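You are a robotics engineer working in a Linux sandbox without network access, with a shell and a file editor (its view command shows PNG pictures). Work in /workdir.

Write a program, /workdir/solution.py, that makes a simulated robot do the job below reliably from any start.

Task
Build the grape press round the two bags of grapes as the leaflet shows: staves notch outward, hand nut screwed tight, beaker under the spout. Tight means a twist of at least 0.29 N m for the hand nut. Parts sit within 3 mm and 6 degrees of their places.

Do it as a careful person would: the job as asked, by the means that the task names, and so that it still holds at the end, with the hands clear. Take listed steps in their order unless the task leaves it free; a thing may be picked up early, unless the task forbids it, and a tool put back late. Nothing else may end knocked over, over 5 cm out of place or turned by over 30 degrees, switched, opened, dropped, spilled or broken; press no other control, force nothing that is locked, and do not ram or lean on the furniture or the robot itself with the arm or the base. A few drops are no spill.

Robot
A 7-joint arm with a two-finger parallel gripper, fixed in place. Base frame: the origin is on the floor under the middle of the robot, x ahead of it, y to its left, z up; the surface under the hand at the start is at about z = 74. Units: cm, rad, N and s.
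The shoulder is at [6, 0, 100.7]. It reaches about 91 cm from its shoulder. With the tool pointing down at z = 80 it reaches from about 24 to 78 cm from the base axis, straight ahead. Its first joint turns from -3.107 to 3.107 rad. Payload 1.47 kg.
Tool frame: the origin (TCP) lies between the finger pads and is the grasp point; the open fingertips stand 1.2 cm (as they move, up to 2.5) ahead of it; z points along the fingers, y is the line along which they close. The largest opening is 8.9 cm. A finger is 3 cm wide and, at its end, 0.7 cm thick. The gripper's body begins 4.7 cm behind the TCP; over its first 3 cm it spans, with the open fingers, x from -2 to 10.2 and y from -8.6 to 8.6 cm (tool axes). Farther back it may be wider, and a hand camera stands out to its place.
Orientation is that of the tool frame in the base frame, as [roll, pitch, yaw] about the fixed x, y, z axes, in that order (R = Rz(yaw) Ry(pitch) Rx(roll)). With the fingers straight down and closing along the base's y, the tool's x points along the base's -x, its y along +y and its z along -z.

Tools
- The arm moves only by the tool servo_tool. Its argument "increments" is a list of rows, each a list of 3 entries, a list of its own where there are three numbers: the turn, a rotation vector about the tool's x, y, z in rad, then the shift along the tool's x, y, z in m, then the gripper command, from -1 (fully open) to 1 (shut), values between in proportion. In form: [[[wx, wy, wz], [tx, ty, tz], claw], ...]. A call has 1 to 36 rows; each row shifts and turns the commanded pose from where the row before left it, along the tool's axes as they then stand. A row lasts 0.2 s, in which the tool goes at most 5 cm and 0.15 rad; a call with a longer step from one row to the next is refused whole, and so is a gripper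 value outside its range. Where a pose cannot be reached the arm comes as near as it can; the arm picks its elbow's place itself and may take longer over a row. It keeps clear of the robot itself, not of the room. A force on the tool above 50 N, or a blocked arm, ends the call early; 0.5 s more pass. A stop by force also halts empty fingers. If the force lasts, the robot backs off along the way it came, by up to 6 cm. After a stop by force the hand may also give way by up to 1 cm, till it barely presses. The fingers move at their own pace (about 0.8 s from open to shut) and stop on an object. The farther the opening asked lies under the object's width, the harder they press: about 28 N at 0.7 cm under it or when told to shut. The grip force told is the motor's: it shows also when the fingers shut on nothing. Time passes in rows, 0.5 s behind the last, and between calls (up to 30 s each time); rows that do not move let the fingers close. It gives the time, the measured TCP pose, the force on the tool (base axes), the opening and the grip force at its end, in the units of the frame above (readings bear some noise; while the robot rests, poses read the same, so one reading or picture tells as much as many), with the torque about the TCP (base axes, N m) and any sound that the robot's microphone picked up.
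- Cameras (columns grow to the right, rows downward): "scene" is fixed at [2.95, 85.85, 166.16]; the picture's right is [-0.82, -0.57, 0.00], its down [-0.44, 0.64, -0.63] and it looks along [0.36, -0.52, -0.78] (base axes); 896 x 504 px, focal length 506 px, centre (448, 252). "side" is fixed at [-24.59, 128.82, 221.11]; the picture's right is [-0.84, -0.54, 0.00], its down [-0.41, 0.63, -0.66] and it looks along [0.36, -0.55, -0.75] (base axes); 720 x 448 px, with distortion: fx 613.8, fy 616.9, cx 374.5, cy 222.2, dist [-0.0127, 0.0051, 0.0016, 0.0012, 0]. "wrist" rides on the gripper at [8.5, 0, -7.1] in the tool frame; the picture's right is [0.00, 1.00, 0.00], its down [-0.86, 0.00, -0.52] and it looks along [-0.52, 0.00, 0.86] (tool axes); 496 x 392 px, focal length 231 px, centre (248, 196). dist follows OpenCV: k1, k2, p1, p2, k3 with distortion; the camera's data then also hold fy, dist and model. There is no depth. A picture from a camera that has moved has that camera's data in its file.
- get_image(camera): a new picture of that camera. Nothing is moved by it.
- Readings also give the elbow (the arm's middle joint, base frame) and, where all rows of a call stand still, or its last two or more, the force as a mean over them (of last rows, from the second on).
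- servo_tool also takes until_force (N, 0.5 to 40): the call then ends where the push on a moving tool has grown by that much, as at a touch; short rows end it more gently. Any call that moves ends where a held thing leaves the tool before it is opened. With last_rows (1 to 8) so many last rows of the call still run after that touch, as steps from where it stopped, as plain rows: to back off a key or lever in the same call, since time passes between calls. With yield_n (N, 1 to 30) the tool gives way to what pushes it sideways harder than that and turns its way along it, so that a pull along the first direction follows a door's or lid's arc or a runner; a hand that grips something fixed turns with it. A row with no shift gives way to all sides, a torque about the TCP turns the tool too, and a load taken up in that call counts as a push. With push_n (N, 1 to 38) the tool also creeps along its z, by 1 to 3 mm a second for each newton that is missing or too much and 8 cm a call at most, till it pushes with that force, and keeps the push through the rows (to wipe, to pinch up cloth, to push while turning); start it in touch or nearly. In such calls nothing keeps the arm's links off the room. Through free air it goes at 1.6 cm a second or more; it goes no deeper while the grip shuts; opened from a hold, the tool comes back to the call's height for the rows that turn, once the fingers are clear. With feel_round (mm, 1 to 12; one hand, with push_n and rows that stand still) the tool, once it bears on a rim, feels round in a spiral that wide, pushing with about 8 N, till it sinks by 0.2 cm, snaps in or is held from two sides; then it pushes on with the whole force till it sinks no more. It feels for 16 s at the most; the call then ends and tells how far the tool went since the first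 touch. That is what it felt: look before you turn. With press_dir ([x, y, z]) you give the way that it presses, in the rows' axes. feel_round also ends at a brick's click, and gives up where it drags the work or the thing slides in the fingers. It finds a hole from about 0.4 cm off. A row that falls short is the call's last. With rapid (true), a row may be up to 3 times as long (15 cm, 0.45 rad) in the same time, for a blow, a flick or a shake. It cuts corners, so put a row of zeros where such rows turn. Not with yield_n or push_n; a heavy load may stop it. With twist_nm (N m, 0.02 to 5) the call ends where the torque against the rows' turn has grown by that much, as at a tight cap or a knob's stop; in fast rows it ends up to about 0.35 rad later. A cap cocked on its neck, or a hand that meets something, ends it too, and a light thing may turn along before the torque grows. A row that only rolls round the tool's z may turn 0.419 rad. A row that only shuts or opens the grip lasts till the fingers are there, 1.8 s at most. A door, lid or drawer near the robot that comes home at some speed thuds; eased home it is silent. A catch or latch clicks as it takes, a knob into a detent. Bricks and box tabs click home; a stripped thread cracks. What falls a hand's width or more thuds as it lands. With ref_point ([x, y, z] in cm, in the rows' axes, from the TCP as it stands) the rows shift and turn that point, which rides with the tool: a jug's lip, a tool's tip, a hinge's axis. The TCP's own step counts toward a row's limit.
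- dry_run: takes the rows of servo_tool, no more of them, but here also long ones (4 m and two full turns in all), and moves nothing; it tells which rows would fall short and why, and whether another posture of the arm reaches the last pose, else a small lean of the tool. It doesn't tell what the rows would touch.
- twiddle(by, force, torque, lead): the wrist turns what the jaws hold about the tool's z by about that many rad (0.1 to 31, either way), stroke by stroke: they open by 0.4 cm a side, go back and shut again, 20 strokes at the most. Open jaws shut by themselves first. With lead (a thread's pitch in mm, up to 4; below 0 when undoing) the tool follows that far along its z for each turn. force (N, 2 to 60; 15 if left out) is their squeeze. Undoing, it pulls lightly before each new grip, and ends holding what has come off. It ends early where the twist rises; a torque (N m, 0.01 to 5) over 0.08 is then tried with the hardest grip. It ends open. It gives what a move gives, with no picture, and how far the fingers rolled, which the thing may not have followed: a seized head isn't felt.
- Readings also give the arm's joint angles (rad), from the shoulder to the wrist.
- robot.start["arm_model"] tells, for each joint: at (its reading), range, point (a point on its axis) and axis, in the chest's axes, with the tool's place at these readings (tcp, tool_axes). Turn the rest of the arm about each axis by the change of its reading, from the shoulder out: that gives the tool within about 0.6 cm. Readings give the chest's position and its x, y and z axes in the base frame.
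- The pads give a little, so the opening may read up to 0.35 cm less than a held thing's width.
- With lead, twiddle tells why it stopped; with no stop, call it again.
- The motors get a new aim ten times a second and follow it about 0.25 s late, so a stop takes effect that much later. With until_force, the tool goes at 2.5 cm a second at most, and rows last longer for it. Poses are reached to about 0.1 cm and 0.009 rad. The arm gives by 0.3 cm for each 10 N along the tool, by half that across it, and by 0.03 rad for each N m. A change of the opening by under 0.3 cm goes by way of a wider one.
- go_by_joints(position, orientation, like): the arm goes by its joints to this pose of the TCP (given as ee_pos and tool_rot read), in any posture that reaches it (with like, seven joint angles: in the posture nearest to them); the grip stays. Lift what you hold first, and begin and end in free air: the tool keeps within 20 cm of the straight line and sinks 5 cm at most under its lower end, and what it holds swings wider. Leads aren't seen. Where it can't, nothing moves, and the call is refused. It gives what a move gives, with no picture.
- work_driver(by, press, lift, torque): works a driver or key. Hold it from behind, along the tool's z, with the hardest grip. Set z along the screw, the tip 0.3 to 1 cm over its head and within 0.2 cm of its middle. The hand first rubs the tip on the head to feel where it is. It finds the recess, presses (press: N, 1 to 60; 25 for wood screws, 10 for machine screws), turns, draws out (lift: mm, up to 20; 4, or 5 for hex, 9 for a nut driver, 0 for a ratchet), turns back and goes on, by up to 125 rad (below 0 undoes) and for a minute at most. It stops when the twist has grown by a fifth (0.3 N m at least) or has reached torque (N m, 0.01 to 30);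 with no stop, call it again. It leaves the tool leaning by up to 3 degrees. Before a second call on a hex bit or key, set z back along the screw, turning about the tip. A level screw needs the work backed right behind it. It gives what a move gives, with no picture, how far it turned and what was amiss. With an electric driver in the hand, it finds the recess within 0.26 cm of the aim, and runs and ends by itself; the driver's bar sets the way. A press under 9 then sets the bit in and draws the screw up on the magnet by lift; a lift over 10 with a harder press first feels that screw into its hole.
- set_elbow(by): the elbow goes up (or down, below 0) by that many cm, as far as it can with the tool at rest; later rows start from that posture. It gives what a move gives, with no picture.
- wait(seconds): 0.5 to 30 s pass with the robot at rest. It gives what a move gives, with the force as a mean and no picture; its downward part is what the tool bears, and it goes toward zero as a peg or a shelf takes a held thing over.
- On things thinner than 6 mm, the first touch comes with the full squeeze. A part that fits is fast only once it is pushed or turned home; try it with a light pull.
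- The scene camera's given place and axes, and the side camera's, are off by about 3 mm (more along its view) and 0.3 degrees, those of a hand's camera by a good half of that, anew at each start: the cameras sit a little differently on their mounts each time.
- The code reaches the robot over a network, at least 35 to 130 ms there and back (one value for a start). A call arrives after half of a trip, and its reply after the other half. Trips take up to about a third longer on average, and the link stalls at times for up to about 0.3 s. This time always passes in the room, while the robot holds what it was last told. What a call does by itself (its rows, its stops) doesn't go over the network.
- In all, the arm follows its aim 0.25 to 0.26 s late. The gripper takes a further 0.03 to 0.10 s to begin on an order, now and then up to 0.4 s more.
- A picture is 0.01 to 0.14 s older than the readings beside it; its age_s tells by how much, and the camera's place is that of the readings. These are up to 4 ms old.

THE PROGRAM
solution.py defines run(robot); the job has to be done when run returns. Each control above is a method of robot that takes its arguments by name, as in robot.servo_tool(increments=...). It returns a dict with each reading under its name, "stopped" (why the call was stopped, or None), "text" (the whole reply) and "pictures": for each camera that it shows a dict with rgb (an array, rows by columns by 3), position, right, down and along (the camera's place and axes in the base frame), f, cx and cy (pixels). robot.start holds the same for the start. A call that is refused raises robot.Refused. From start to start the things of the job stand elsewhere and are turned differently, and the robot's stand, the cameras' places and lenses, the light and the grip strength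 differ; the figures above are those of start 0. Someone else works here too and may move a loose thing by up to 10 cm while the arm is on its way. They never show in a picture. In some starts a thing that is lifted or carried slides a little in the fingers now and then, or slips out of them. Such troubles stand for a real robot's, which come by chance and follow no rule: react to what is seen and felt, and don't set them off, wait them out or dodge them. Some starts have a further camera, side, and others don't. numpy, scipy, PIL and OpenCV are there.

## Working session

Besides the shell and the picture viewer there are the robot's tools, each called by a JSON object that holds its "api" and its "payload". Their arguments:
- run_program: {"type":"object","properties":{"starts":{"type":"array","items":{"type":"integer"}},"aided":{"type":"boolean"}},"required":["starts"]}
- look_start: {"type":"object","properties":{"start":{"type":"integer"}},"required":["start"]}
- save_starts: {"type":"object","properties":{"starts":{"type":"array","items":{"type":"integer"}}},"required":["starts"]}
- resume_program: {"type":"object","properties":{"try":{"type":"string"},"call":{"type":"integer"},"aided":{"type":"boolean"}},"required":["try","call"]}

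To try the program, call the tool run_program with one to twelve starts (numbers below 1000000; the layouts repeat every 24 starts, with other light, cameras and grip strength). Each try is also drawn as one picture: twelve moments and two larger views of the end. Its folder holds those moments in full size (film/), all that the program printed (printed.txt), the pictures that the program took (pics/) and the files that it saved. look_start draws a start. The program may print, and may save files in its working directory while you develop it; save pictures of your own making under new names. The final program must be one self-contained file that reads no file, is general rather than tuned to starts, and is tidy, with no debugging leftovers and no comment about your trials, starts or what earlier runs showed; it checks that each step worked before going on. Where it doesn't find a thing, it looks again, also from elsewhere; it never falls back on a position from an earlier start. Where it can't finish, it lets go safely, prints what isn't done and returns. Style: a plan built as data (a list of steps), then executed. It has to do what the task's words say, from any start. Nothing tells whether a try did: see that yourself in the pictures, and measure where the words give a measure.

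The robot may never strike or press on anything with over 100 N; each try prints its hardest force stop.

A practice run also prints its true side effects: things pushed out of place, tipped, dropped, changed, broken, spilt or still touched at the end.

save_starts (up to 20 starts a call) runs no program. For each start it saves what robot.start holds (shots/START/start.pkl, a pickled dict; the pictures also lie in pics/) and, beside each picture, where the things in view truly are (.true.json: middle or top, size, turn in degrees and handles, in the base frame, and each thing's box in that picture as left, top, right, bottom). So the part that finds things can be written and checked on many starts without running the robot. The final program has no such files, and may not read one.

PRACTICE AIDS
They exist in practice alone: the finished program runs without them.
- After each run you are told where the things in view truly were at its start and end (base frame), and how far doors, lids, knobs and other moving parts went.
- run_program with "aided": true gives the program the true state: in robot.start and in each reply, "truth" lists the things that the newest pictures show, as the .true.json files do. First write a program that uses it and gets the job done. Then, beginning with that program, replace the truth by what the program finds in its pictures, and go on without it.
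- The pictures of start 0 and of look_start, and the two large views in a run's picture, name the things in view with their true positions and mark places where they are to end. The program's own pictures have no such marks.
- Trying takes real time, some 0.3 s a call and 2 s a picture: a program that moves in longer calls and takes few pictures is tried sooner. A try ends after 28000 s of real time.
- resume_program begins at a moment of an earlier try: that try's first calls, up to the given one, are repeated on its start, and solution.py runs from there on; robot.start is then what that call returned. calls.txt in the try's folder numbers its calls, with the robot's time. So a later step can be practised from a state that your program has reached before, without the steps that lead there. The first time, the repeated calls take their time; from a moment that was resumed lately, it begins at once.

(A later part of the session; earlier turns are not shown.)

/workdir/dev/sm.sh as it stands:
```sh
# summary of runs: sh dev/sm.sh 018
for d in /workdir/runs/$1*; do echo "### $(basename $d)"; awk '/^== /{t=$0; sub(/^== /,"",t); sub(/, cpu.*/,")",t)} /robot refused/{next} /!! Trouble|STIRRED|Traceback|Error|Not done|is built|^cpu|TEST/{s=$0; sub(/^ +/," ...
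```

```bash
cd /workdir/dev; sh sm.sh 029
```

```text
### 029_start78
  bag 2 /1 (call 80): the bag has moved
  bag 2 /2 (call 88): the bag is not where it was
    found bag [40.76 20.81 0.00] u0,0 y-130.1 0.66
  hand nut /2 (call 618): The press is built and the hand nut is tight.
  hand nut /2 (call 618): cpu 148
### 029_start79
  hand nut /2 (call 633): The press is built and the hand nut is tight.
  hand nut /2 (call 633): cpu 117
### 029_start80
  hand nut /2 (call 606): The press is built and the hand nut is tight.
  hand nut /2 (call 606): cpu 134
### 029_start81
  bag 2 /1 (call 115): the bag has moved
  bag 2 /2 (call 123): the bag is not where it was
    found bag [39.48 24.11 0.02] u-0,0 y-89.4 0.65
  hand nut /2 (call 651): The press is built and the hand nut is tight.
  hand nut /2 (call 651): cpu 136
### 029_start82
  stave 2 /1 (call 185): the part slipped out of the fingers
    found stave [-17.24 -0.77 1.23] u868,-490 y60.5 0.76
    found half plate [34.41 22.74 2.38] u-49,-645v y175.6 0.49
     x2
  half plate 1 /3 (call 555): the fingers missed the half plate
  half plate 1 /4 (call 567): the half plate is not where it was
    found half plate [52.99 -10.28 0.01] u-0,-0 y14.6 0.57
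  hand nut /2 (call 796): The press is built and the hand nut is tight.
  hand nut /2 (call 796): cpu 245
### 029_start83
  washer /2 (call 567): the fingers missed the washer
  hand nut /2 (call 608): The press is built and the hand nut is tight.
  hand nut /2 (call 608): cpu 178
### 029_start94
  half plate 1 /1 (call 375): the half plate has moved
  half plate 1 /2 (call 383): the half plate is not where it was
    found half plate [27.89 -9.99 1.10] u-0,0 y0.3 0.82
  hand nut /3 (call 620): The press is built and the hand nut is tight.
  hand nut /3 (call 620): cpu 128
### 029_start99
  hand nut /3 (call 664): The press is built and the hand nut is tight.
  hand nut /3 (call 664): cpu 127
```

```bash
cd /workdir; ls runs/029_start99 runs/029_start99/film | head -40; ls runs/029_start99/pics | tail -5; cat shots/0/pics/*scene*.true.json | head -c 900; for k in "half plate" block bag hoop beaker disc washer "hand nut"; do echo "-- $k"; grep -h "examine $k" runs/02[79]*/printed.txt | sed -E 's/.*: \[//; s/\] u/ /; s/trust.*//' | awk -v k="$k" '($3>7 || (k=="beaker" && $1<12)){printf "(%s %s %s %s %s) ",$1,$2,$3,$4,$5} END{print ""}'; done
```

```text
runs/029_start99:
calls.txt
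film
film.png
log.pkl
pics
printed.txt
solution.py

runs/029_start99/film:
00_0s.png
01_66s.png
02_105s.png
03_133s.png
04_190s.png
05_266s.png
06_368s.png
07_506s.png
08_698s.png
09_821s.png
10_966s.png
11_1176s.png
712_wrist.png
723_wrist.json
723_wrist.png
725_wrist.json
725_wrist.png
{"time_s": 0.0, "things": [{"name": "juice beaker", "centre": [40.4, 12.5, 77.4], "size": [5.2, 5.1, 4.6], "yaw": -86.0, "tilt": 0, "foot_top_z": [75.1, 79.7], "box": [482, 207, 505, 236]}, {"name": "bag of grapes", "centre": [59.0, 12.5, 78.0], "size": [9.0, 3.8, 5.8], "yaw": -157.0, "tilt": 0, "foot_top_z": [75.1, 80.9], "box": [410, 176, 445, 204]}, {"name": "half round plate", "centre": [24.6, -11.5, 75.3], "size": [9.6, 4.2, 2.6], "yaw": 124.0, "tilt": 0, "foot_top_z": [74.0, 76.6], "box": [582, 183, 603, 212]}, {"name": "press block", "centre": [55.1, -12.4, 76.2], "size": [7.8, 2.0, 2.2], "yaw": -10.0, "tilt": 0, "foot_top_z": [75.1, 77.3], "box": [481, 137, 507, 158]}, {"name": "bag of grapes", "centre": [62.3, -3.2, 76.9], "size": [9.0, 3.8, 5.8], "yaw": -124.0, "tilt": 0, "foot_top_z": [74.0, 79.8], "box": [441, 141, 472, 169]}, {"name": "half round plate", "centre": [40.4, -6.-- half plate
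(-0.03 2.70 12.99 4,-9 y0.3) (-0.04 -2.60 13.01 1,-5 y-180.0) (0.00 2.73 13.05 7,-7 y0.1) (-0.06 -2.61 13.06 4,7 y179.9) (-0.04 2.77 12.98 -3,-6 y0.1) (-0.05 -2.68 12.90 -2,0 y179.4) (-0.03 2.75 13.09 -3,-2 y-0.4) (-0.07 -2.71 13.05 11,-12 y-179.9) (-0.00 2.78 13.01 -1,3 y0.0) (0.04 -2.69 13.01 0,10 y-179.4) (-0.09 2.82 13.05 4,-20 y0.2) (-0.05 -2.65 13.01 -0,1 y179.4) (-0.10 2.75 13.01 -1,-11 y-0.3) (-0.07 -2.60 12.99 -2,4 y-180.0) (-0.12 2.66 13.08 14,1 y0.2) (-0.07 -2.58 13.03 10,-12 y-179.7) (-0.13 2.81 12.94 0,-16 y-0.2) (-0.05 -2.54 12.99 1,-0 y179.6) (-0.01 2.72 13.02 11,-21 y0.5) (-0.01 -2.50 12.97 -7,3 y-179.6) (0.05 2.85 12.95 2,-5 y0.2) (-0.03 -2.64 12.93 5,-6 y180.0) (-0.06 2.72 12.96 3,6 y-0.0) (-0.03 -2.55 13.01 -1,12 y179.6) (-0.01 2.81 13.06 6,-21 y0.1) (0.03 -2.70 13.03 8,8 y-179.9) (0.02 2.66 13.06 4,2 y-0.3) (0.08 -2.69 13.04 5,4 y-179.5) (-0.07 2.81 12.99 -0,-4 y0.0) (0.04 -2.54 12.95 -2,-2 y-180.0) (-0.06 2.87 13.02 3,-8 y0.3) (0.04 -2.53 12.98 5,3 y179.0) 
-- block
(1.71 0.03 15.53 14,-0 y-90.4) (-1.84 -0.09 15.59 15,16 y89.9) (1.83 0.00 15.59 28,-4 y89.7) (-2.09 -0.11 15.69 47,43 y89.7) (1.74 0.11 15.51 18,-3 y89.8) (-1.84 -0.01 15.57 -27,10 y89.9) (1.78 0.12 15.61 15,-0 y89.8) (-1.85 0.05 15.62 -28,-9 y90.2) (1.73 0.14 15.61 38,-1 y90.0) (-1.95 0.03 15.67 -37,-15 y90.2) (1.79 0.03 15.61 -17,3 y-89.7) (-1.90 -0.01 15.71 -8,8 y90.1) (1.66 0.05 15.59 29,-1 y89.7) (-1.94 0.01 15.61 -24,0 y90.0) (1.62 0.05 15.61 26,-10 y89.9) (-1.75 -0.04 15.67 -53,1 y90.0) (1.77 -0.00 15.61 12,2 y89.6) (-1.87 0.04 15.57 -14,1 y89.8) (1.63 0.02 15.58 38,-2 y90.0) (-1.80 -0.03 15.62 -36,5 y90.1) (1.71 0.03 15.60 5,-1 y90.0) (-1.90 0.01 15.58 -12,-13 y90.1) (1.85 0.07 15.60 -3,4 y-89.8) (-1.99 -0.02 15.62 -9,-4 y90.0) (1.70 0.08 15.61 22,-10 y89.7) (-1.74 -0.04 15.63 -29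,3 y89.7) (1.70 -0.03 15.64 39,6 y-89.7) (-1.79 0.07 15.68 -59,-1 y-90.3) (1.74 0.07 15.58 -5,-7 y90.1) (-1.88 -0.04 15.57 -17,4 y89.8) (1.80 0.04 15.59 1,-2 y-90.3) (-1.88 -0.03 15.59 -18,2 y90.1) 
-- bag
(0.08 2.88 7.26 -53,-27 y0.8) (0.07 -2.74 7.25 -2,-10 y179.9) (0.04 2.66 7.37 24,19 y1.3) (0.13 -2.78 7.26 -15,-1 y179.3) (-0.00 2.77 7.24 12,3 y0.8) (-0.08 -2.69 7.19 7,-5 y-179.3) (-0.08 2.69 7.24 38,35 y-0.8) (0.06 -2.82 7.22 10,7 y-177.9) (-0.01 2.74 7.29 -9,21 y-0.1) (0.06 -2.57 7.26 -0,-3 y-178.6) (0.12 2.69 7.26 8,-1 y0.7) (0.09 -2.75 7.24 8,-2 y-179.8) (-0.02 2.65 7.22 9,43 y-1.0) (0.04 -2.77 7.25 -12,3 y179.1) (0.15 2.71 7.26 2,24 y-2.2) (-0.11 -2.65 7.23 20,-3 y-178.2) (-0.01 2.70 7.23 13,1 y1.0) (-0.00 -2.73 7.18 16,-9 y-177.6) (-0.35 2.63 7.27 22,21 y1.5) (-0.10 2.55 7.22 18,37 y-0.5) (-0.13 -2.63 7.19 6,-12 y-179.0) (-0.15 2.69 7.31 -1,10 y-0.9) (-0.06 -2.80 7.26 12,15 y-178.7) (0.04 2.77 7.08 -14,-1 y1.8) (-0.10 -2.74 7.24 12,1 y-178.4) (-0.01 2.63 7.24 15,52 y-3.4) (0.00 -2.59 7.18 6,-18 y-178.9) (0.01 2.74 7.42 -30,-3 y2.9) (-0.06 -2.74 7.33 3,5 y-179.8) (-0.03 2.74 7.18 9,9 y1.4) (-0.01 -2.63 7.17 1,-8 y179.6) (0.17 2.71 7.10 -26,16 y1.8) (0.19 -2.88 7.22 -42,18 y179.8) 
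-- hoop
(-0.21 0.08 14.35 -9,-2 y180.0) (-0.03 0.02 14.46 -1,11 y-0.0) (-0.02 0.00 14.36 -8,11 y-0.0) (0.00 0.08 14.41 -9,14 y-0.3) (-0.08 0.05 14.42 -7,9 y0.2) (-0.20 -0.00 14.36 0,-27 y179.9) (-0.07 -0.02 14.31 2,-16 y-0.0) (-0.08 -0.02 14.37 -13,-8 y-179.6) (-0.12 0.14 14.36 -7,-19 y179.9) (-0.01 0.09 14.38 -6,3 y-0.0) (-0.06 0.05 14.36 1,7 y-0.3) (-0.10 0.06 14.36 -11,4 y0.2) (-0.01 -0.07 14.44 -9,-1 y0.3) (-0.13 0.01 14.33 6,-15 y179.5) (-0.05 0.07 14.37 -2,-13 y179.9) (-0.03 -0.05 14.47 -4,-12 y-0.0) 
-- beaker
(11.34 0.04 1.21 13,-2 y13.9) (11.23 0.06 1.23 13,-16 y14.6) (11.38 0.00 1.18 4,-3 y17.6) (11.41 -0.10 1.18 16,25 y22.7) (11.29 0.04 1.12 -0,-0 y10.9) (11.35 -0.09 1.23 1,13 y14.6) (11.36 0.07 1.20 17,4 y10.5) (11.36 -0.03 1.26 13,2 y21.9) (11.32 0.01 1.10 0,0 y15.0) (11.36 0.03 1.11 0,-0 y13.9) (11.41 0.18 1.21 12,-8 y18.5) (11.40 0.09 1.22 21,0 y7.5) (11.41 0.06 1.23 21,-2 y10.8) (11.32 0.04 1.09 0,-0 y12.7) (11.42 -0.01 1.10 -0,0 y8.1) (11.50 0.07 1.11 -0,-0 y15.9) 
-- disc
(-0.02 0.10 17.76 -1,-28 y105.6) (-0.03 -0.03 17.66 -6,-4 y60.4) (-0.03 0.06 17.84 16,-26 y129.4) (-0.06 0.06 17.70 -7,3 y115.7) (-0.04 0.08 17.68 -13,-9 y99.8) (0.00 0.10 17.77 -6,-2 y117.1) (0.03 0.07 17.77 -5,5 y110.4) (-0.07 0.06 17.75 -26,-17 y128.0) (-0.02 0.01 17.75 -28,12 y110.2) (-0.07 0.05 17.79 28,-35 y97.8) (0.02 -0.06 17.75 21,66 y120.5) (0.00 -0.02 17.74 -23,-3 y115.7) (0.01 -0.06 17.83 -11,60 y111.1) (-0.02 0.06 17.69 -22,-32 y100.7) (-0.04 0.09 17.77 -21,-20 y106.5) (-0.04 0.04 17.75 -27,7 y116.7) 
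-- washer
(-0.03 0.02 18.99 -6,19 y103.0) (-0.02 0.03 19.03 9,33 y106.4) (-0.01 -0.01 18.98 -37,21 y123.1) (0.03 0.04 19.04 -26,11 y119.9) (0.00 0.06 19.05 31,22 y101.7) (0.00 0.03 19.02 10,-37 y123.0) (-0.05 0.03 19.01 9,-9 y102.4) (-0.06 0.00 19.02 -32,27 y117.8) (1.10 0.07 20.16 -170,82 y118.0) (0.05 0.05 19.05 21,24 y134.3) (-0.04 0.04 18.95 10,54 y106.3) (-0.04 -0.03 18.97 32,16 y119.1) (-0.02 0.07 18.98 18,10 y117.1) (-0.01 0.07 19.06 23,-13 y-63.1) (-0.07 0.03 19.17 -108,-74 y110.4) (-0.00 -0.03 19.01 39,42 y113.6) (0.02 0.05 18.98 -3,25 y103.0) (-0.08 -0.05 19.04 3,-7 y117.1) 
-- hand nut
(-0.00 0.04 19.72 0,-9 y112.1) (0.01 0.05 19.49 -6,-7 y80.3) (0.07 -0.00 19.55 -9,-21 y74.2) (-0.03 0.02 19.44 12,-11 y150.2) (-0.01 0.01 19.49 -2,-9 y135.0) (0.02 -0.08 19.48 -4,29 y84.8) (0.96 0.60 21.54 -17,-94 y11.4) (0.06 -0.06 20.33 -12,14 y15.3) (0.01 -0.03 19.52 -1,13 y139.9) (0.01 0.01 19.52 3,4 y80.0) (-0.35 -0.10 18.95 50,-43 y105.7) (-0.01 0.04 22.03 13,96v y115.5) (0.04 -0.01 19.50 -6,-2 y79.4) (0.03 -0.02 19.46 -13,8 y144.5) (0.02 -0.02 19.45 3,1 y141.1) (-0.02 -0.01 19.49 -1,-3 y76.0) (0.02 -0.04 19.51 -4,42 y85.0) (0.10 -0.04 19.42 -23,16 y82.4) (0.02 0.01 20.54 -5,1 y119.8) (0.05 -0.01 19.46 -8,-2 y136.1) (0.02 -0.02 20.54 -5,10 y0.1) (0.01 -0.04 19.46 -5,9 y20.0) 
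```

```bash
cd /workdir/dev; wc -l src/*; cat src/g_job.py
```

```text
   227 src/a_geom.py
   116 src/b_models.py
   159 src/bb_kinds.py
   214 src/c_vision.py
   122 src/d_search.py
   236 src/dd_scene.py
   137 src/e_arm.py
   322 src/f_plan.py
   556 src/g_job.py
  2089 total


# ---------------------------------------------------------------- the plan

@dataclass(eq=False)
class Step:
    """Bring a part of a kind to a place on the press, along a way of offsets that ends there.

    With a `twist` it is then screwed down till it takes that torque. With `slack` it is let go that much early.
    """
    title: str
    kind: Kind
    place: np.ndarray
    way: tuple
    twist: float = 0.0
    slack: float = 0.0
    seat: Seat = None
    part: Part = None
    attempts: int = 0


def spun(angle, way):
    return tuple(moved(turn(z=angle), way))


FLOOR = 7.2
PLAN = [
    Step("beaker under the spout", BEAKER, shift(11.35, 0, BOARD), ((2.6, 0, 8), (2.6, 0, 0.75), (0, 0, 0.75))),
    *(Step(f"bag {k + 1}", BAG, turn(z=k * pi) @ shift(0, 2.67, FLOOR),
           spun(k * pi, ((0, 1.5, 6), (0, 1, 2.8), (0, 0, 2.6)))) for k in range(2)),
    *(Step(f"stave {k + 1}", STAVE, turn(z=k * pi / 4) @ shift(0, -5.45, FLOOR),
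           ((0, 0, 9.5), (0, 0, 1.5)), slack=1.0) for k in range(8)),
    Step("hoop", HOOP, shift(z=FLOOR + 7.2), ((0, 0, 8), (0, 0, 2.6))),
    *(Step(f"half plate {k + 1}", PLATE, turn(z=k * pi) @ shift(0, 2.65, FLOOR + 5.8),
           spun(k * pi, ((0, 1.5, 6), (0, 0, 4.5), (0, 0, 3.9)))) for k in range(2)),
    *(Step(f"block {k + 1}", BLOCK, turn(z=k * pi) @ shift(1.82, 0, FLOOR + 8.4) @ ENDWISE,
           spun(k * pi, ((1, 0, 4.5), (0, 0, 3), (0, 0, 1.3)))) for k in range(2)),
    Step("disc", DISC, shift(z=FLOOR + 10.6), ((0, 0, 5.5), (0, 0, 3.7))),
    Step("washer", WASHER, shift(z=FLOOR + 11.8), ((0, 0, 4.3), (0, 0, 2.5))),
    Step("hand nut", NUT, shift(z=FLOOR + 12.3), ((0, 0, 3.8), (0, 0, 2.75)), twist=0.42),
]

# ---------------------------------------------------------------- carrying the plan out

PITCH_MM = 1.75
SLIDES = np.array([shift(z=z) @ turn(y=a) for z, a in product(np.arange(0, 2.7, 0.1), np.arange(-0.81, 0.82, 0.03))])
PAD = np.array(list(product(np.linspace(-1.4, 1.4, 5), [0], (-0.2, -1))))
ASIDE = [(0, 0), (0, 0), (0.08, 0), (-0.08, 0), (0, 0.08), (0, -0.08), (0.18, 0), (-0.18, 0), (0.1, 0.12),
         (-0.1, -0.12), (0.32, 0), (-0.32, 0)]
FIXTURES = {RACK: (-28, -11), TRAY: (32, -3), LEAFLET: (0, 22)}
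SURVEY = [(-32, -3, -0.8), (-32, -3, 0.8), (10, 0, 1.6), (38, 0, 2.3), (38, 0, -2.3), (10, 0, -1.6)]


class Worker:
    """Looks, grips and places.

    `load` holds the part in the fingers, with its pose in the tool frame; `trail` the poses that
    lead the hand out of a tight place; `lost` the kinds and last places of the missing parts.
    """

    def __init__(self, robot, plan):
        self.robot, self.arm, self.plan = robot, Arm(robot), plan
        self.mount = inv(self.arm.pose) @ camera_pose(robot.start["pictures"]["wrist"])
        self.scene, self.load, self.width, self.trail = None, [], 0, []
        self.lost, self.searched, self.swing = [], True, 0

    # ---- looking

    def snap(self):
        picture = self.robot.get_image(camera="wrist")["pictures"]["wrist"]
        return View(picture, self.arm.pose @ self.mount, self.arm.hand())

    def look(self, target, distance, side, slant=0.4):
        """Takes a picture of a point from a free place that has it in sight."""
        for pose in viewpoints(self.arm, self.mount, target, distance, side, slant)[:150]:
            hand = self.arm.hand(pose)
            if self.scene is None:
                poses = [pose] if hand.lowest > TABLE + 24 else None
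            elif hand.lowest > CRUISE and self.scene.clearance(hand, self.scene.bodies(), 3) > 2.5:
                poses = route(self.arm, self.scene, pose, self.load)
            else:
                poses = None
            if poses:
                self.follow(poses)
                return self.snap()
        if distance < 40:
            return self.look(target, distance + 10, side, slant / 2)
        raise self.hemmed_in()

    def sight_press(self):
        """A picture of the press's bowl, sought where the fixed camera sees red and then all around."""
        self.arm.glide(shift(z=max(0, TABLE + 34 - self.arm.pose[2, 3])) @ self.arm.pose)
        picture = self.robot.start["pictures"]["scene"]
        place, area = red_patch(View(picture, camera_pose(picture)))
        around = [np.r_[circle(55, 1, side)[0], TABLE + 12] for side in (0, 0.6, -0.6, 1.2, -1.2)]
        for target in [place, *around] if area else around:
            view = self.look(target, 32, bearing(target - self.arm.shoulder) + 1.6)
            place, area = red_patch(view)
            if area > 60 and norm(place - target) > 10:
                view = self.look(place, 32, bearing(place - self.arm.shoulder) + 1.6)
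            if area > 60:
                return view
        raise Trouble("the press is not to be seen")

    def find_press(self):
        """Finds the press, and with it how the hand camera sits."""
        view = self.sight_press()
        place = red_patch(view)[0]
        side = bearing(place - self.arm.shoulder) + self.swing
        poses = scatter(lattice(place, 3, 0.75), [np.eye(4)], np.arange(48) * pi / 24)
        views = [view] + [self.look(place + [0, 0, 1.5], 27, side + a) for a in (2.6, 0.6, -0.8, -2.4)]
        poses = [fit(PRESS, pose, views, leeway=STANDING)
                 for pose in search(PRESS, poses, views, 8, stray=(0.3, 0.3, 0, 0, 0, 0.05))]
        pose = max((pose @ turn(z=k * pi / 4) for pose in poses for k in range(8)),
                   key=lambda pose: support(PRESS, pose, views))
        for _ in range(3):
            pose = calibrate(PRESS, pose, views)
            shown = [support(PRESS, pose, [each]) for each in views]
            if min(shown) > max(0.4, 0.78 * max(shown)):
                break
        else:
            self.swing += 0.4
            raise Trouble("the press does not show clearly")
        self.mount = inv(view.hand.pose) @ view.pose
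        self.scene = Scene(pose)
        self.scene.find_fixture(LEAFLET, FIXTURES[LEAFLET], views)
        return views

    def survey(self):
        """Pictures of the whole bench, each time from other sides."""
        press, side = self.scene.press, bearing(self.scene.press[:, 0]) + self.swing
        self.swing += 1.0
        return [self.look(moved(press, [x, y, 1]), 37, side + swing) for x, y, swing in SURVEY]

    def take_stock(self):
        """Finds the press, what stands around it, and all parts."""
        views = self.find_press()
        for reach in (15, 22, 30):
            views += self.survey()
            for shape, side in FIXTURES.items():
                self.scene.find_fixture(shape, side, views, reach)
            if all(shape in self.scene.fixtures for shape in FIXTURES):
                break
        else:
            self.scene = None
            raise Trouble("the rack, the tray or the leaflet is not to be seen")
        scene = self.scene
        for step in self.plan:
            step.seat = Seat(step.kind, scene.press @ step.place, step.way @ scene.press[:3, :3].T, step.slack)
            scene.seats.append(step.seat)
        scene.find_staves(views)
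        self.lost = [(step.kind, None) for step in self.plan]
        for stave in scene.parts:
            self.lost.remove((stave.kind, None))
        self.spot_lost(views)

    def spot_lost(self, views, place=None):
        """Seeks the missing parts in some pictures, all over the bench or around a place."""
        spots = self.scene.spots()
        perches = spots[:0]
        if place is not None:
            off = norm((spots - place)[:, :2], axis=1)
            spots, perches = spots[off < 24], self.scene.perches(spots[off < 15])
        for part in self.scene.find_parts([kind for kind, _ in self.lost], spots, perches, views):
            _, last_place = self.lost.pop([kind for kind, _ in self.lost].index(part.kind))
            part.doubted = last_place is not None
        self.searched = not self.lost

    def search_around(self, place, count):
        """Seeks the missing parts around a place, in so many pictures from all sides."""
        self.swing += 0.5
        height = 9 if norm((place - self.scene.press[:3, 3])[:2]) < 12 else 4
        views = [self.look(np.r_[place[:2], TABLE + height], 29, self.swing + k * 2 * pi / count, 0.85 - 0.45 * (k % 2))
                 for k in range(count)]
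        for part in self.review(views):
            if not self.scene.seat_near(part):
                self.lose(part, part.middle)
        self.spot_lost(views, place)

    def find_lost(self):
        """Seeks the missing parts where they were last seen, then all over the bench, then at the press."""
        for place in [place for _, place in self.lost if place is not None]:
            if self.lost:
                self.search_around(place, 6)
        if self.lost:
            self.spot_lost(self.survey())
        if self.lost:
            self.search_around(self.scene.press[:3, 3], 8)
        self.searched = True

    def lose(self, part, place):
        self.scene.parts.remove(part)
        self.lost.append((part.kind, place))
        self.searched = False

    def review(self, views):
        """Marks and gives the parts that seem to have moved."""
        stirred = [part for part in self.scene.parts if self.scene.stirred(part, views)]
        for part in stirred:
            part.doubted = True
        return stirred

    def inspect(self, part):
        """Looks at a part from two sides and notes where it is now."""
        scene = self.scene
        sides = bearing(part.middle - self.arm.shoulder) + np.arange(12) * pi / 6
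        level_axis = part.pose[:3, np.abs(part.pose[2, :3]).argmin()]
        awkward = 2 * np.cos(2 * (sides - sides[0])) + 4 * (part.kind is STAVE) * np.cos(4 * (sides - bearing(level_axis)))
        for slant in (0.62, 1.0):
            eyes = part.middle + 21 * np.c_[circle(np.sin(slant), 12, sides[0]), np.full(12, np.cos(slant))]
            merit = np.array([len(scene.in_sight(part, eye)) for eye in eyes]) - awkward
            if np.sort(merit)[-3] > 12 or part.lowest > TABLE + FLOOR - 1:
                break
        pairs = merit + merit[:, None] - 30 * np.maximum(np.cos(sides - sides[:, None]), -0.3)
        views = [self.look(part.middle, 21, sides[k], slant) for k in divmod(pairs.argmax(), 12)]
        if scene.examine(part, views) < min(0.32 + 0.1 * part.misses, 0.52):
            scene.phantoms.append(part)
            self.lose(part, part.middle)
            raise Trouble(f"the {part.kind.name} is not where it was")
        self.review(views)
        part.doubted = False
        return views

    # ---- moving

    def expect(self, stopped):
        """Raises trouble if the load is gone or a move was stopped."""
        if self.load and self.arm.opening < max(self.width - 1, 0.3 * self.width):
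            place = (self.arm.before + self.arm.pose)[:3, 3] / 2
            self.lose(self.let_go(), place)
            raise Trouble("the part slipped out of the fingers")
        if stopped:
            raise Trouble(stopped.split(";")[0])

    def hemmed_in(self):
        """The trouble of finding no way. The hand is to rise a little before the next try."""
        self.trail = [shift(z=np.clip(TABLE + 24 - self.arm.hand().lowest, 0, 3)) @ self.arm.aim]
        return Trouble("there is no free way")

    def follow(self, poses):
        for pose in poses:
            self.expect(self.arm.jump(pose))

    def travel(self, pose):
        poses = route(self.arm, self.scene, pose, self.load)
        if not poses:
            raise self.hemmed_in()
        self.follow(poses)

    def creep(self, pose, force=6):
        self.expect(self.arm.glide(pose, 0.5, until_force=force))

    def enter(self, pose):
        """Creeps into a tight place and keeps the way back in mind."""
        self.trail.append(self.arm.aim)
        self.creep(pose)

    def withdraw(self):
        while self.trail:
            self.creep(self.trail[-1], 14)
            self.trail.pop()

    def recover(self):
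        """Gets the hand clear and empty. A part that catches on the way out is left where it is."""
        try:
            self.withdraw()
        except Trouble:
            if self.load:
                self.let_go()
            elif self.trail:
                self.trail.pop()
            raise
        if self.load:
            part = self.load[0]
            self.see_held(part)
            aside = elsewhere(self.arm, self.scene, part, None, self.width)
            if not aside:
                raise Trouble(f"there is no place to put the {part.kind.name} down")
            self.put(part, aside[0].seat, wary=False)

    # ---- handling

    def seize(self, part, start, grip, views):
        """Takes a last look at a part and grips it. Gives its pose in the tool frame."""
        arm, scene = self.arm, self.scene
        tool, pose, opening = start.hold(grip)
        in_part, self.width = inv(pose) @ tool, start.widths[grip]
        scene.shunned.append(tool)
        arm.grip(opening)
        self.travel(tool @ shift(z=-4.5))
        view, others = self.snap(), scene.bodies(part)
        pose, _ = scene.settle(part.kind, pose, views + [view], others, (2, 1.5))
        part.misses += 1
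        if len(scene.in_sight(part, view.eye)) > 12 and scene.trust(part.kind, pose, [view], others) < 0.17:
            raise Trouble(f"the {part.kind.name} has moved")
        part.doubted = True
        self.enter(pose @ in_part)
        arm.grip(0)
        if not max(self.width - 0.5, 0.1) < arm.opening < self.width + 0.35:
            arm.grip(opening)
            raise Trouble(f"the fingers missed the {part.kind.name}")
        off = unscrew(shift(z=-1.5) @ inv(arm.pose) @ arm.aim @ shift(z=1.5))
        return shift(z=1.5) @ screw(off * [1, 0, 1, 0, 1, 0]) @ shift(z=-1.5) @ inv(in_part)

    def pick(self, part, start, grip, views):
        """Grips a part and lifts it."""
        arm, scene = self.arm, self.scene
        part.gripped = self.seize(part, start, grip, views)
        if part.kind is NUT and scene.on_spindle(part):
            self.loosen()
        scene.parts.remove(part)
        self.load, part.pose, part.tight, part.misses = [part], part.gripped, False, 0
        self.trail = [shift(*offset) @ arm.aim for offset in start.seat.way]
        self.withdraw()
        scene.shunned.pop()
        self.follow(inland(arm, scene, self.load))
        for above in raised(arm, arm.aim, self.load, CRUISE):
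            self.travel(above)
        self.see_held(part)

    def see_held(self, part):
        """Notes how a part sits in the fingers, where it may have slid or turned. Gives how sure that is."""
        view, others, tool = self.snap(), self.scene.bodies(), self.arm.pose
        pads = tool @ shift(z=1.5) @ turn(y=np.arctan2(-tool[2, 0], -tool[2, 2]))
        known = [tool @ part.pose, tool @ part.gripped]
        poses = np.vstack([pads @ SLIDES @ inv(pads) @ pose for pose in known])
        touched = moved(tool @ shift(z=fingertip(self.arm.opening)), PAD)
        poses = poses[[part.shape.distance(moved(inv(pose), touched)).min() < 0.1 for pose in poses]]
        scores, shifts = likeness(part.shape, poses, [view], 3), norm((poses - known[0]) * [5, 5, 5, 1], axis=(1, 2))
        poses = [*known, *leaders(part.shape, poses, scores, 7, 0.5), *leaders(part.shape, poses, scores * (shifts < 1.5), 3, 0.3)]
        poses = [fit(part.shape, pose, [view], (5, 3, 2, 1.5), others, (0.07, 0.02, 0.1, 0.01, 0.03, 0.01), pads)
                 for pose in poses]
        scores = np.array([support(part.shape, pose, [view], others) for pose in poses])
        scores[2:] *= [gap(Body(part.shape, pose), others) > -0.3 for pose in poses[2:]]
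        changes = np.array([min(np.dot(apart(pose, old), [1, 5]) for old in known) for pose in poses])
        best = np.argmin(np.where(scores >= 0.72 * scores.max(), changes - 3 * scores, np.inf))
        part.pose = inv(tool) @ poses[best]
        return scores[best]

    def carry(self, part, seat, wary):
        """Brings a held part to the start of a seat's way. Gives the twin of the seat that its grip allows."""
        for _ in range(4):
            holds = Holds(self.arm, self.scene, part, seat, False, self.width)
            if shared_grip(holds, holds) is None:
                break
            tool, pose, _ = holds.hold(0)
            self.travel(shift(*seat.way[0]) @ tool)
            sure = self.see_held(part) > 0.3
            if np.dot(apart(tool @ part.pose, pose), [1, 5]) < 0.3 if sure else not wary:
                return pose
        raise Trouble(f"the {part.kind.name} sits askew in the fingers")

    def lower(self, part, goal, seat):
        """Lowers a held part the last bit into a seat. While it catches at the rim, it tries a little aside."""
        arm, height = self.arm, seat.way[-1, 2]
        across = unit(arm.pose[:3, 1] * [1, 1, 0])
        for x, y in ASIDE:
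            self.see_held(part)
            tool = shift(*(x * np.cross(across, [0, 0, 1]) + y * across)) @ goal @ inv(part.pose)
            if apart(tool, arm.aim)[1] > 0.2:
                break
            self.creep(shift(z=height - 0.1) @ tool, 10)
            self.trail.append(arm.aim)
            arm.glide(shift(z=-0.15 if seat.slack else -0.8) @ tool, 0.15, until_force=12 if seat.slack else 8)
            self.expect(None)
            if moved(arm.pose @ part.pose - goal, part.shape.middle)[2] < max(0.3, height - 1.5, seat.slack / 2):
                return
            self.creep(self.trail.pop(), 15)
        raise Trouble(f"the {part.kind.name} does not go in")

    def tighten(self, twist):
        """Screws the nut between the fingers down, if the hand is in line with the spindle. Tells if it is tight."""
        if self.arm.pose[2, 2] > -0.997 or norm((self.arm.pose - self.scene.press)[:2, 3]) > 0.3:
            return False
        for _ in range(5):
            stopped = self.arm.twiddle(by=20, lead=PITCH_MM, torque=twist)
            if stopped:
                return "torque asked" in stopped
        return False

    def loosen(self):
        """Screws the nut between the fingers off the spindle."""
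        for _ in range(4):
            self.arm.twiddle(by=-20, lead=-PITCH_MM, force=40, torque=0.8)
            if self.arm.opening < self.width + 0.2:
                return
        self.arm.grip(self.width + 1.2)
        raise Trouble("the hand nut does not come off")

    def screw_down(self, nut, start, twist, views):
        """Grips the nut where it sits on the spindle and tightens it."""
        self.seize(nut, start, shared_grip(start, start), views)
        nut.tight = self.tighten(twist)
        self.arm.grip(self.width + 1.2)
        self.withdraw()

    def put(self, part, seat, twist=0.0, wary=True):
        """Sets a held part down in a seat, lets go and comes out again: backward, if a finger is under it."""
        goal = self.carry(part, seat, wary)
        self.scene.shunned.append(goal @ inv(part.pose))
        for offset in seat.way[1:]:
            self.enter(shift(*offset) @ goal @ inv(part.pose))
        self.lower(part, goal, seat)
        self.scene.shunned.pop()
        part.tight = twist > 0 and self.tighten(twist)
        self.let_go()
        self.trail = [shift(*offset) @ self.arm.aim for offset in seat.way_out]
        if abs(self.arm.aim[2, 1]) > 0.3:
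            self.trail = [self.arm.aim @ shift(z=-4.5)]
        self.withdraw()

    def drag(self, part):
        """Sets the shut fingertips on a part that cannot be gripped, and slides it into the open."""
        arm = self.arm
        tool, way = dragging(arm, self.scene, part)
        arm.grip(0)
        self.travel(shift(z=0.6) @ tool @ shift(z=-4.5))
        self.enter(shift(z=0.6) @ tool)
        self.lose(part, part.middle + way[-1] / 2)
        arm.glide(shift(z=-0.5) @ tool, 0.15, until_force=4)
        for step in np.diff(way, axis=0):
            if arm.glide(shift(*step) @ arm.aim, 0.3, push_n=7, press_dir=(-tool[2, :3]).tolist(), until_force=15):
                break
        self.trail = [shift(z=0.8) @ arm.pose @ shift(z=-back) for back in (4.5, 0)]
        self.withdraw()

    def let_go(self):
        part = self.load.pop()
        part.pose, part.doubted = self.arm.pose @ part.pose, True
        self.scene.parts.append(part)
        self.arm.grip(max(self.width, self.arm.opening) + 0.3)
        return part

    # ---- steps

    def in_place(self, step):
        """Whether a step's part was last seen at its place."""
        if not self.scene or step.part not in self.scene.parts or (step.twist and not step.part.tight):
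            return False
        pose = step.kind.nearest_twin(step.part.pose, step.seat.pose)
        return norm(step.part.middle - step.seat.middle) < 0.27 and apart(pose, step.seat.pose)[1] < 0.09

    def done(self, step):
        return self.in_place(step) and not step.part.doubted

    def loose_parts(self):
        placed = [step.part for step in self.plan if self.in_place(step)]
        return [part for part in self.scene.parts if part not in placed]

    def holds(self, part, ignored=()):
        """The grips on a part where it is. From a seat it leaves by that seat's way."""
        seat = self.scene.seat_near(part)
        way = seat.way if seat else escape(self.scene, part, self.scene.bodies(part, *self.loose_parts()))
        return Holds(self.arm, self.scene, part, Seat(part.kind, part.pose, way), ignored=ignored)

    def clear_away(self, parts):
        """Moves the first of some parts that can be gripped to a free place, or else drags one."""
        if not parts:
            raise Trouble("the hand has no room")
        for part in parts:
            views = self.inspect(part)
            start = self.holds(part)
            aside = shared_grip(start, start) is not None and elsewhere(self.arm, self.scene, part, start)
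            if aside:
                self.pick(part, start, aside[1], views)
                return self.put(part, aside[0].seat, wary=False)
        return self.drag(parts[0])

    def neighbours(self, body, part, reach):
        """The other loose parts within reach of a body, the nearest first."""
        gaps = {other: gap(body, [other], reach) for other in self.loose_parts() if other is not part}
        return sorted((other for other in gaps if gaps[other] < reach), key=gaps.get)

    def bring(self, step, views):
        """Brings a step's part to its place or nearer to that: onto a stopover, or by making room for it."""
        arm, scene, part = self.arm, self.scene, step.part
        end = Holds(arm, scene, part, step.seat, False)
        earlier = [other.part for other in self.plan[:self.plan.index(step) + 1]]
        in_way = [other for other in scene.parts if other not in earlier and any(
            gap(step.seat.shifted(offset), [other]) < 0.15 for offset in waypoints(step.seat.way))]
        if in_way:
            return self.clear_away(sorted(in_way, key=lambda other: -other.lowest))
        if shared_grip(end, end) is None:
            return self.clear_away(self.neighbours(step.seat, part, 8))
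        start = self.holds(part)
        if shared_grip(start, start) is None:
            near = self.neighbours(part, part, 8)
            start = self.holds(part, near)
            return self.drag(part) if shared_grip(start, start) is None else self.clear_away(near)
        if step.twist and scene.on_spindle(part) and part.pose[2, 2] > 0.95 and not part.tight:
            return self.screw_down(part, start, step.twist, views)
        there, grip = end, shared_grip(start, end)
        if grip is None:
            there, grip = (stopover(arm, scene, part, start, end)
                           or elsewhere(arm, scene, part, start, righting=True) or (None, None))
        if grip is None:
            near = self.neighbours(part, part, 15)
            return self.clear_away(near) if near and step.attempts % 2 else self.drag(part)
        self.pick(part, start, grip, views)
        self.put(part, there.seat, step.twist if there is end else 0.0)

    def choose(self, step):
        """The part for a step: the nearest loose one of its kind."""
        loose = [part for part in self.loose_parts() if part.kind is step.kind]
        if not loose:
            self.searched, step.attempts = False, step.attempts + 5
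            raise Trouble(f"no {step.kind.name} is to be seen")
        return min(loose, key=lambda part: norm(part.middle - step.seat.middle))

    def attempt(self, step):
        """Looks at a step's part and, unless it is in place, works on it."""
        if self.scene is None:
            self.take_stock()
        self.recover()
        if self.lost and not self.searched:
            self.find_lost()
        for part in self.loose_parts():
            if part.doubted and part is not step.part:
                self.inspect(part)
        if step.part not in self.scene.parts:
            step.part = self.choose(step)
        views = self.inspect(step.part)
        if not self.in_place(step):
            self.bring(step, views)

    def build(self):
        """Works at the first step that is not done, till none is left or one keeps failing."""
        while step := next((step for step in self.plan if not self.done(step)), None):
            step.attempts += 1
            if step.attempts > 22:
                return
            try:
                self.attempt(step)
            except Trouble as trouble:
                print(f"{step.title}: {trouble}")

    def leave(self):
        """Lets go of whatever is still held and lifts the hand clear."""
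        for _ in range(4):
            try:
                self.recover()
                break
            except Trouble as trouble:
                print(f"leaving: {trouble}")
        if self.load:
            self.arm.glide(shift(z=TABLE - self.arm.aim[2, 3]) @ self.arm.aim, 0.5, until_force=4)
            self.let_go()
        self.arm.glide(shift(z=max(0, TABLE + 30 - self.arm.aim[2, 3])) @ self.arm.aim, until_force=15)


def run(robot):
    worker = Worker(robot, [copy(step) for step in PLAN])
    worker.build()
    worker.leave()
    undone = [step.title for step in worker.plan if not worker.done(step)]
    print("Not done: " + ", ".join(undone) if undone else "The press is built and the hand nut is tight.")
```

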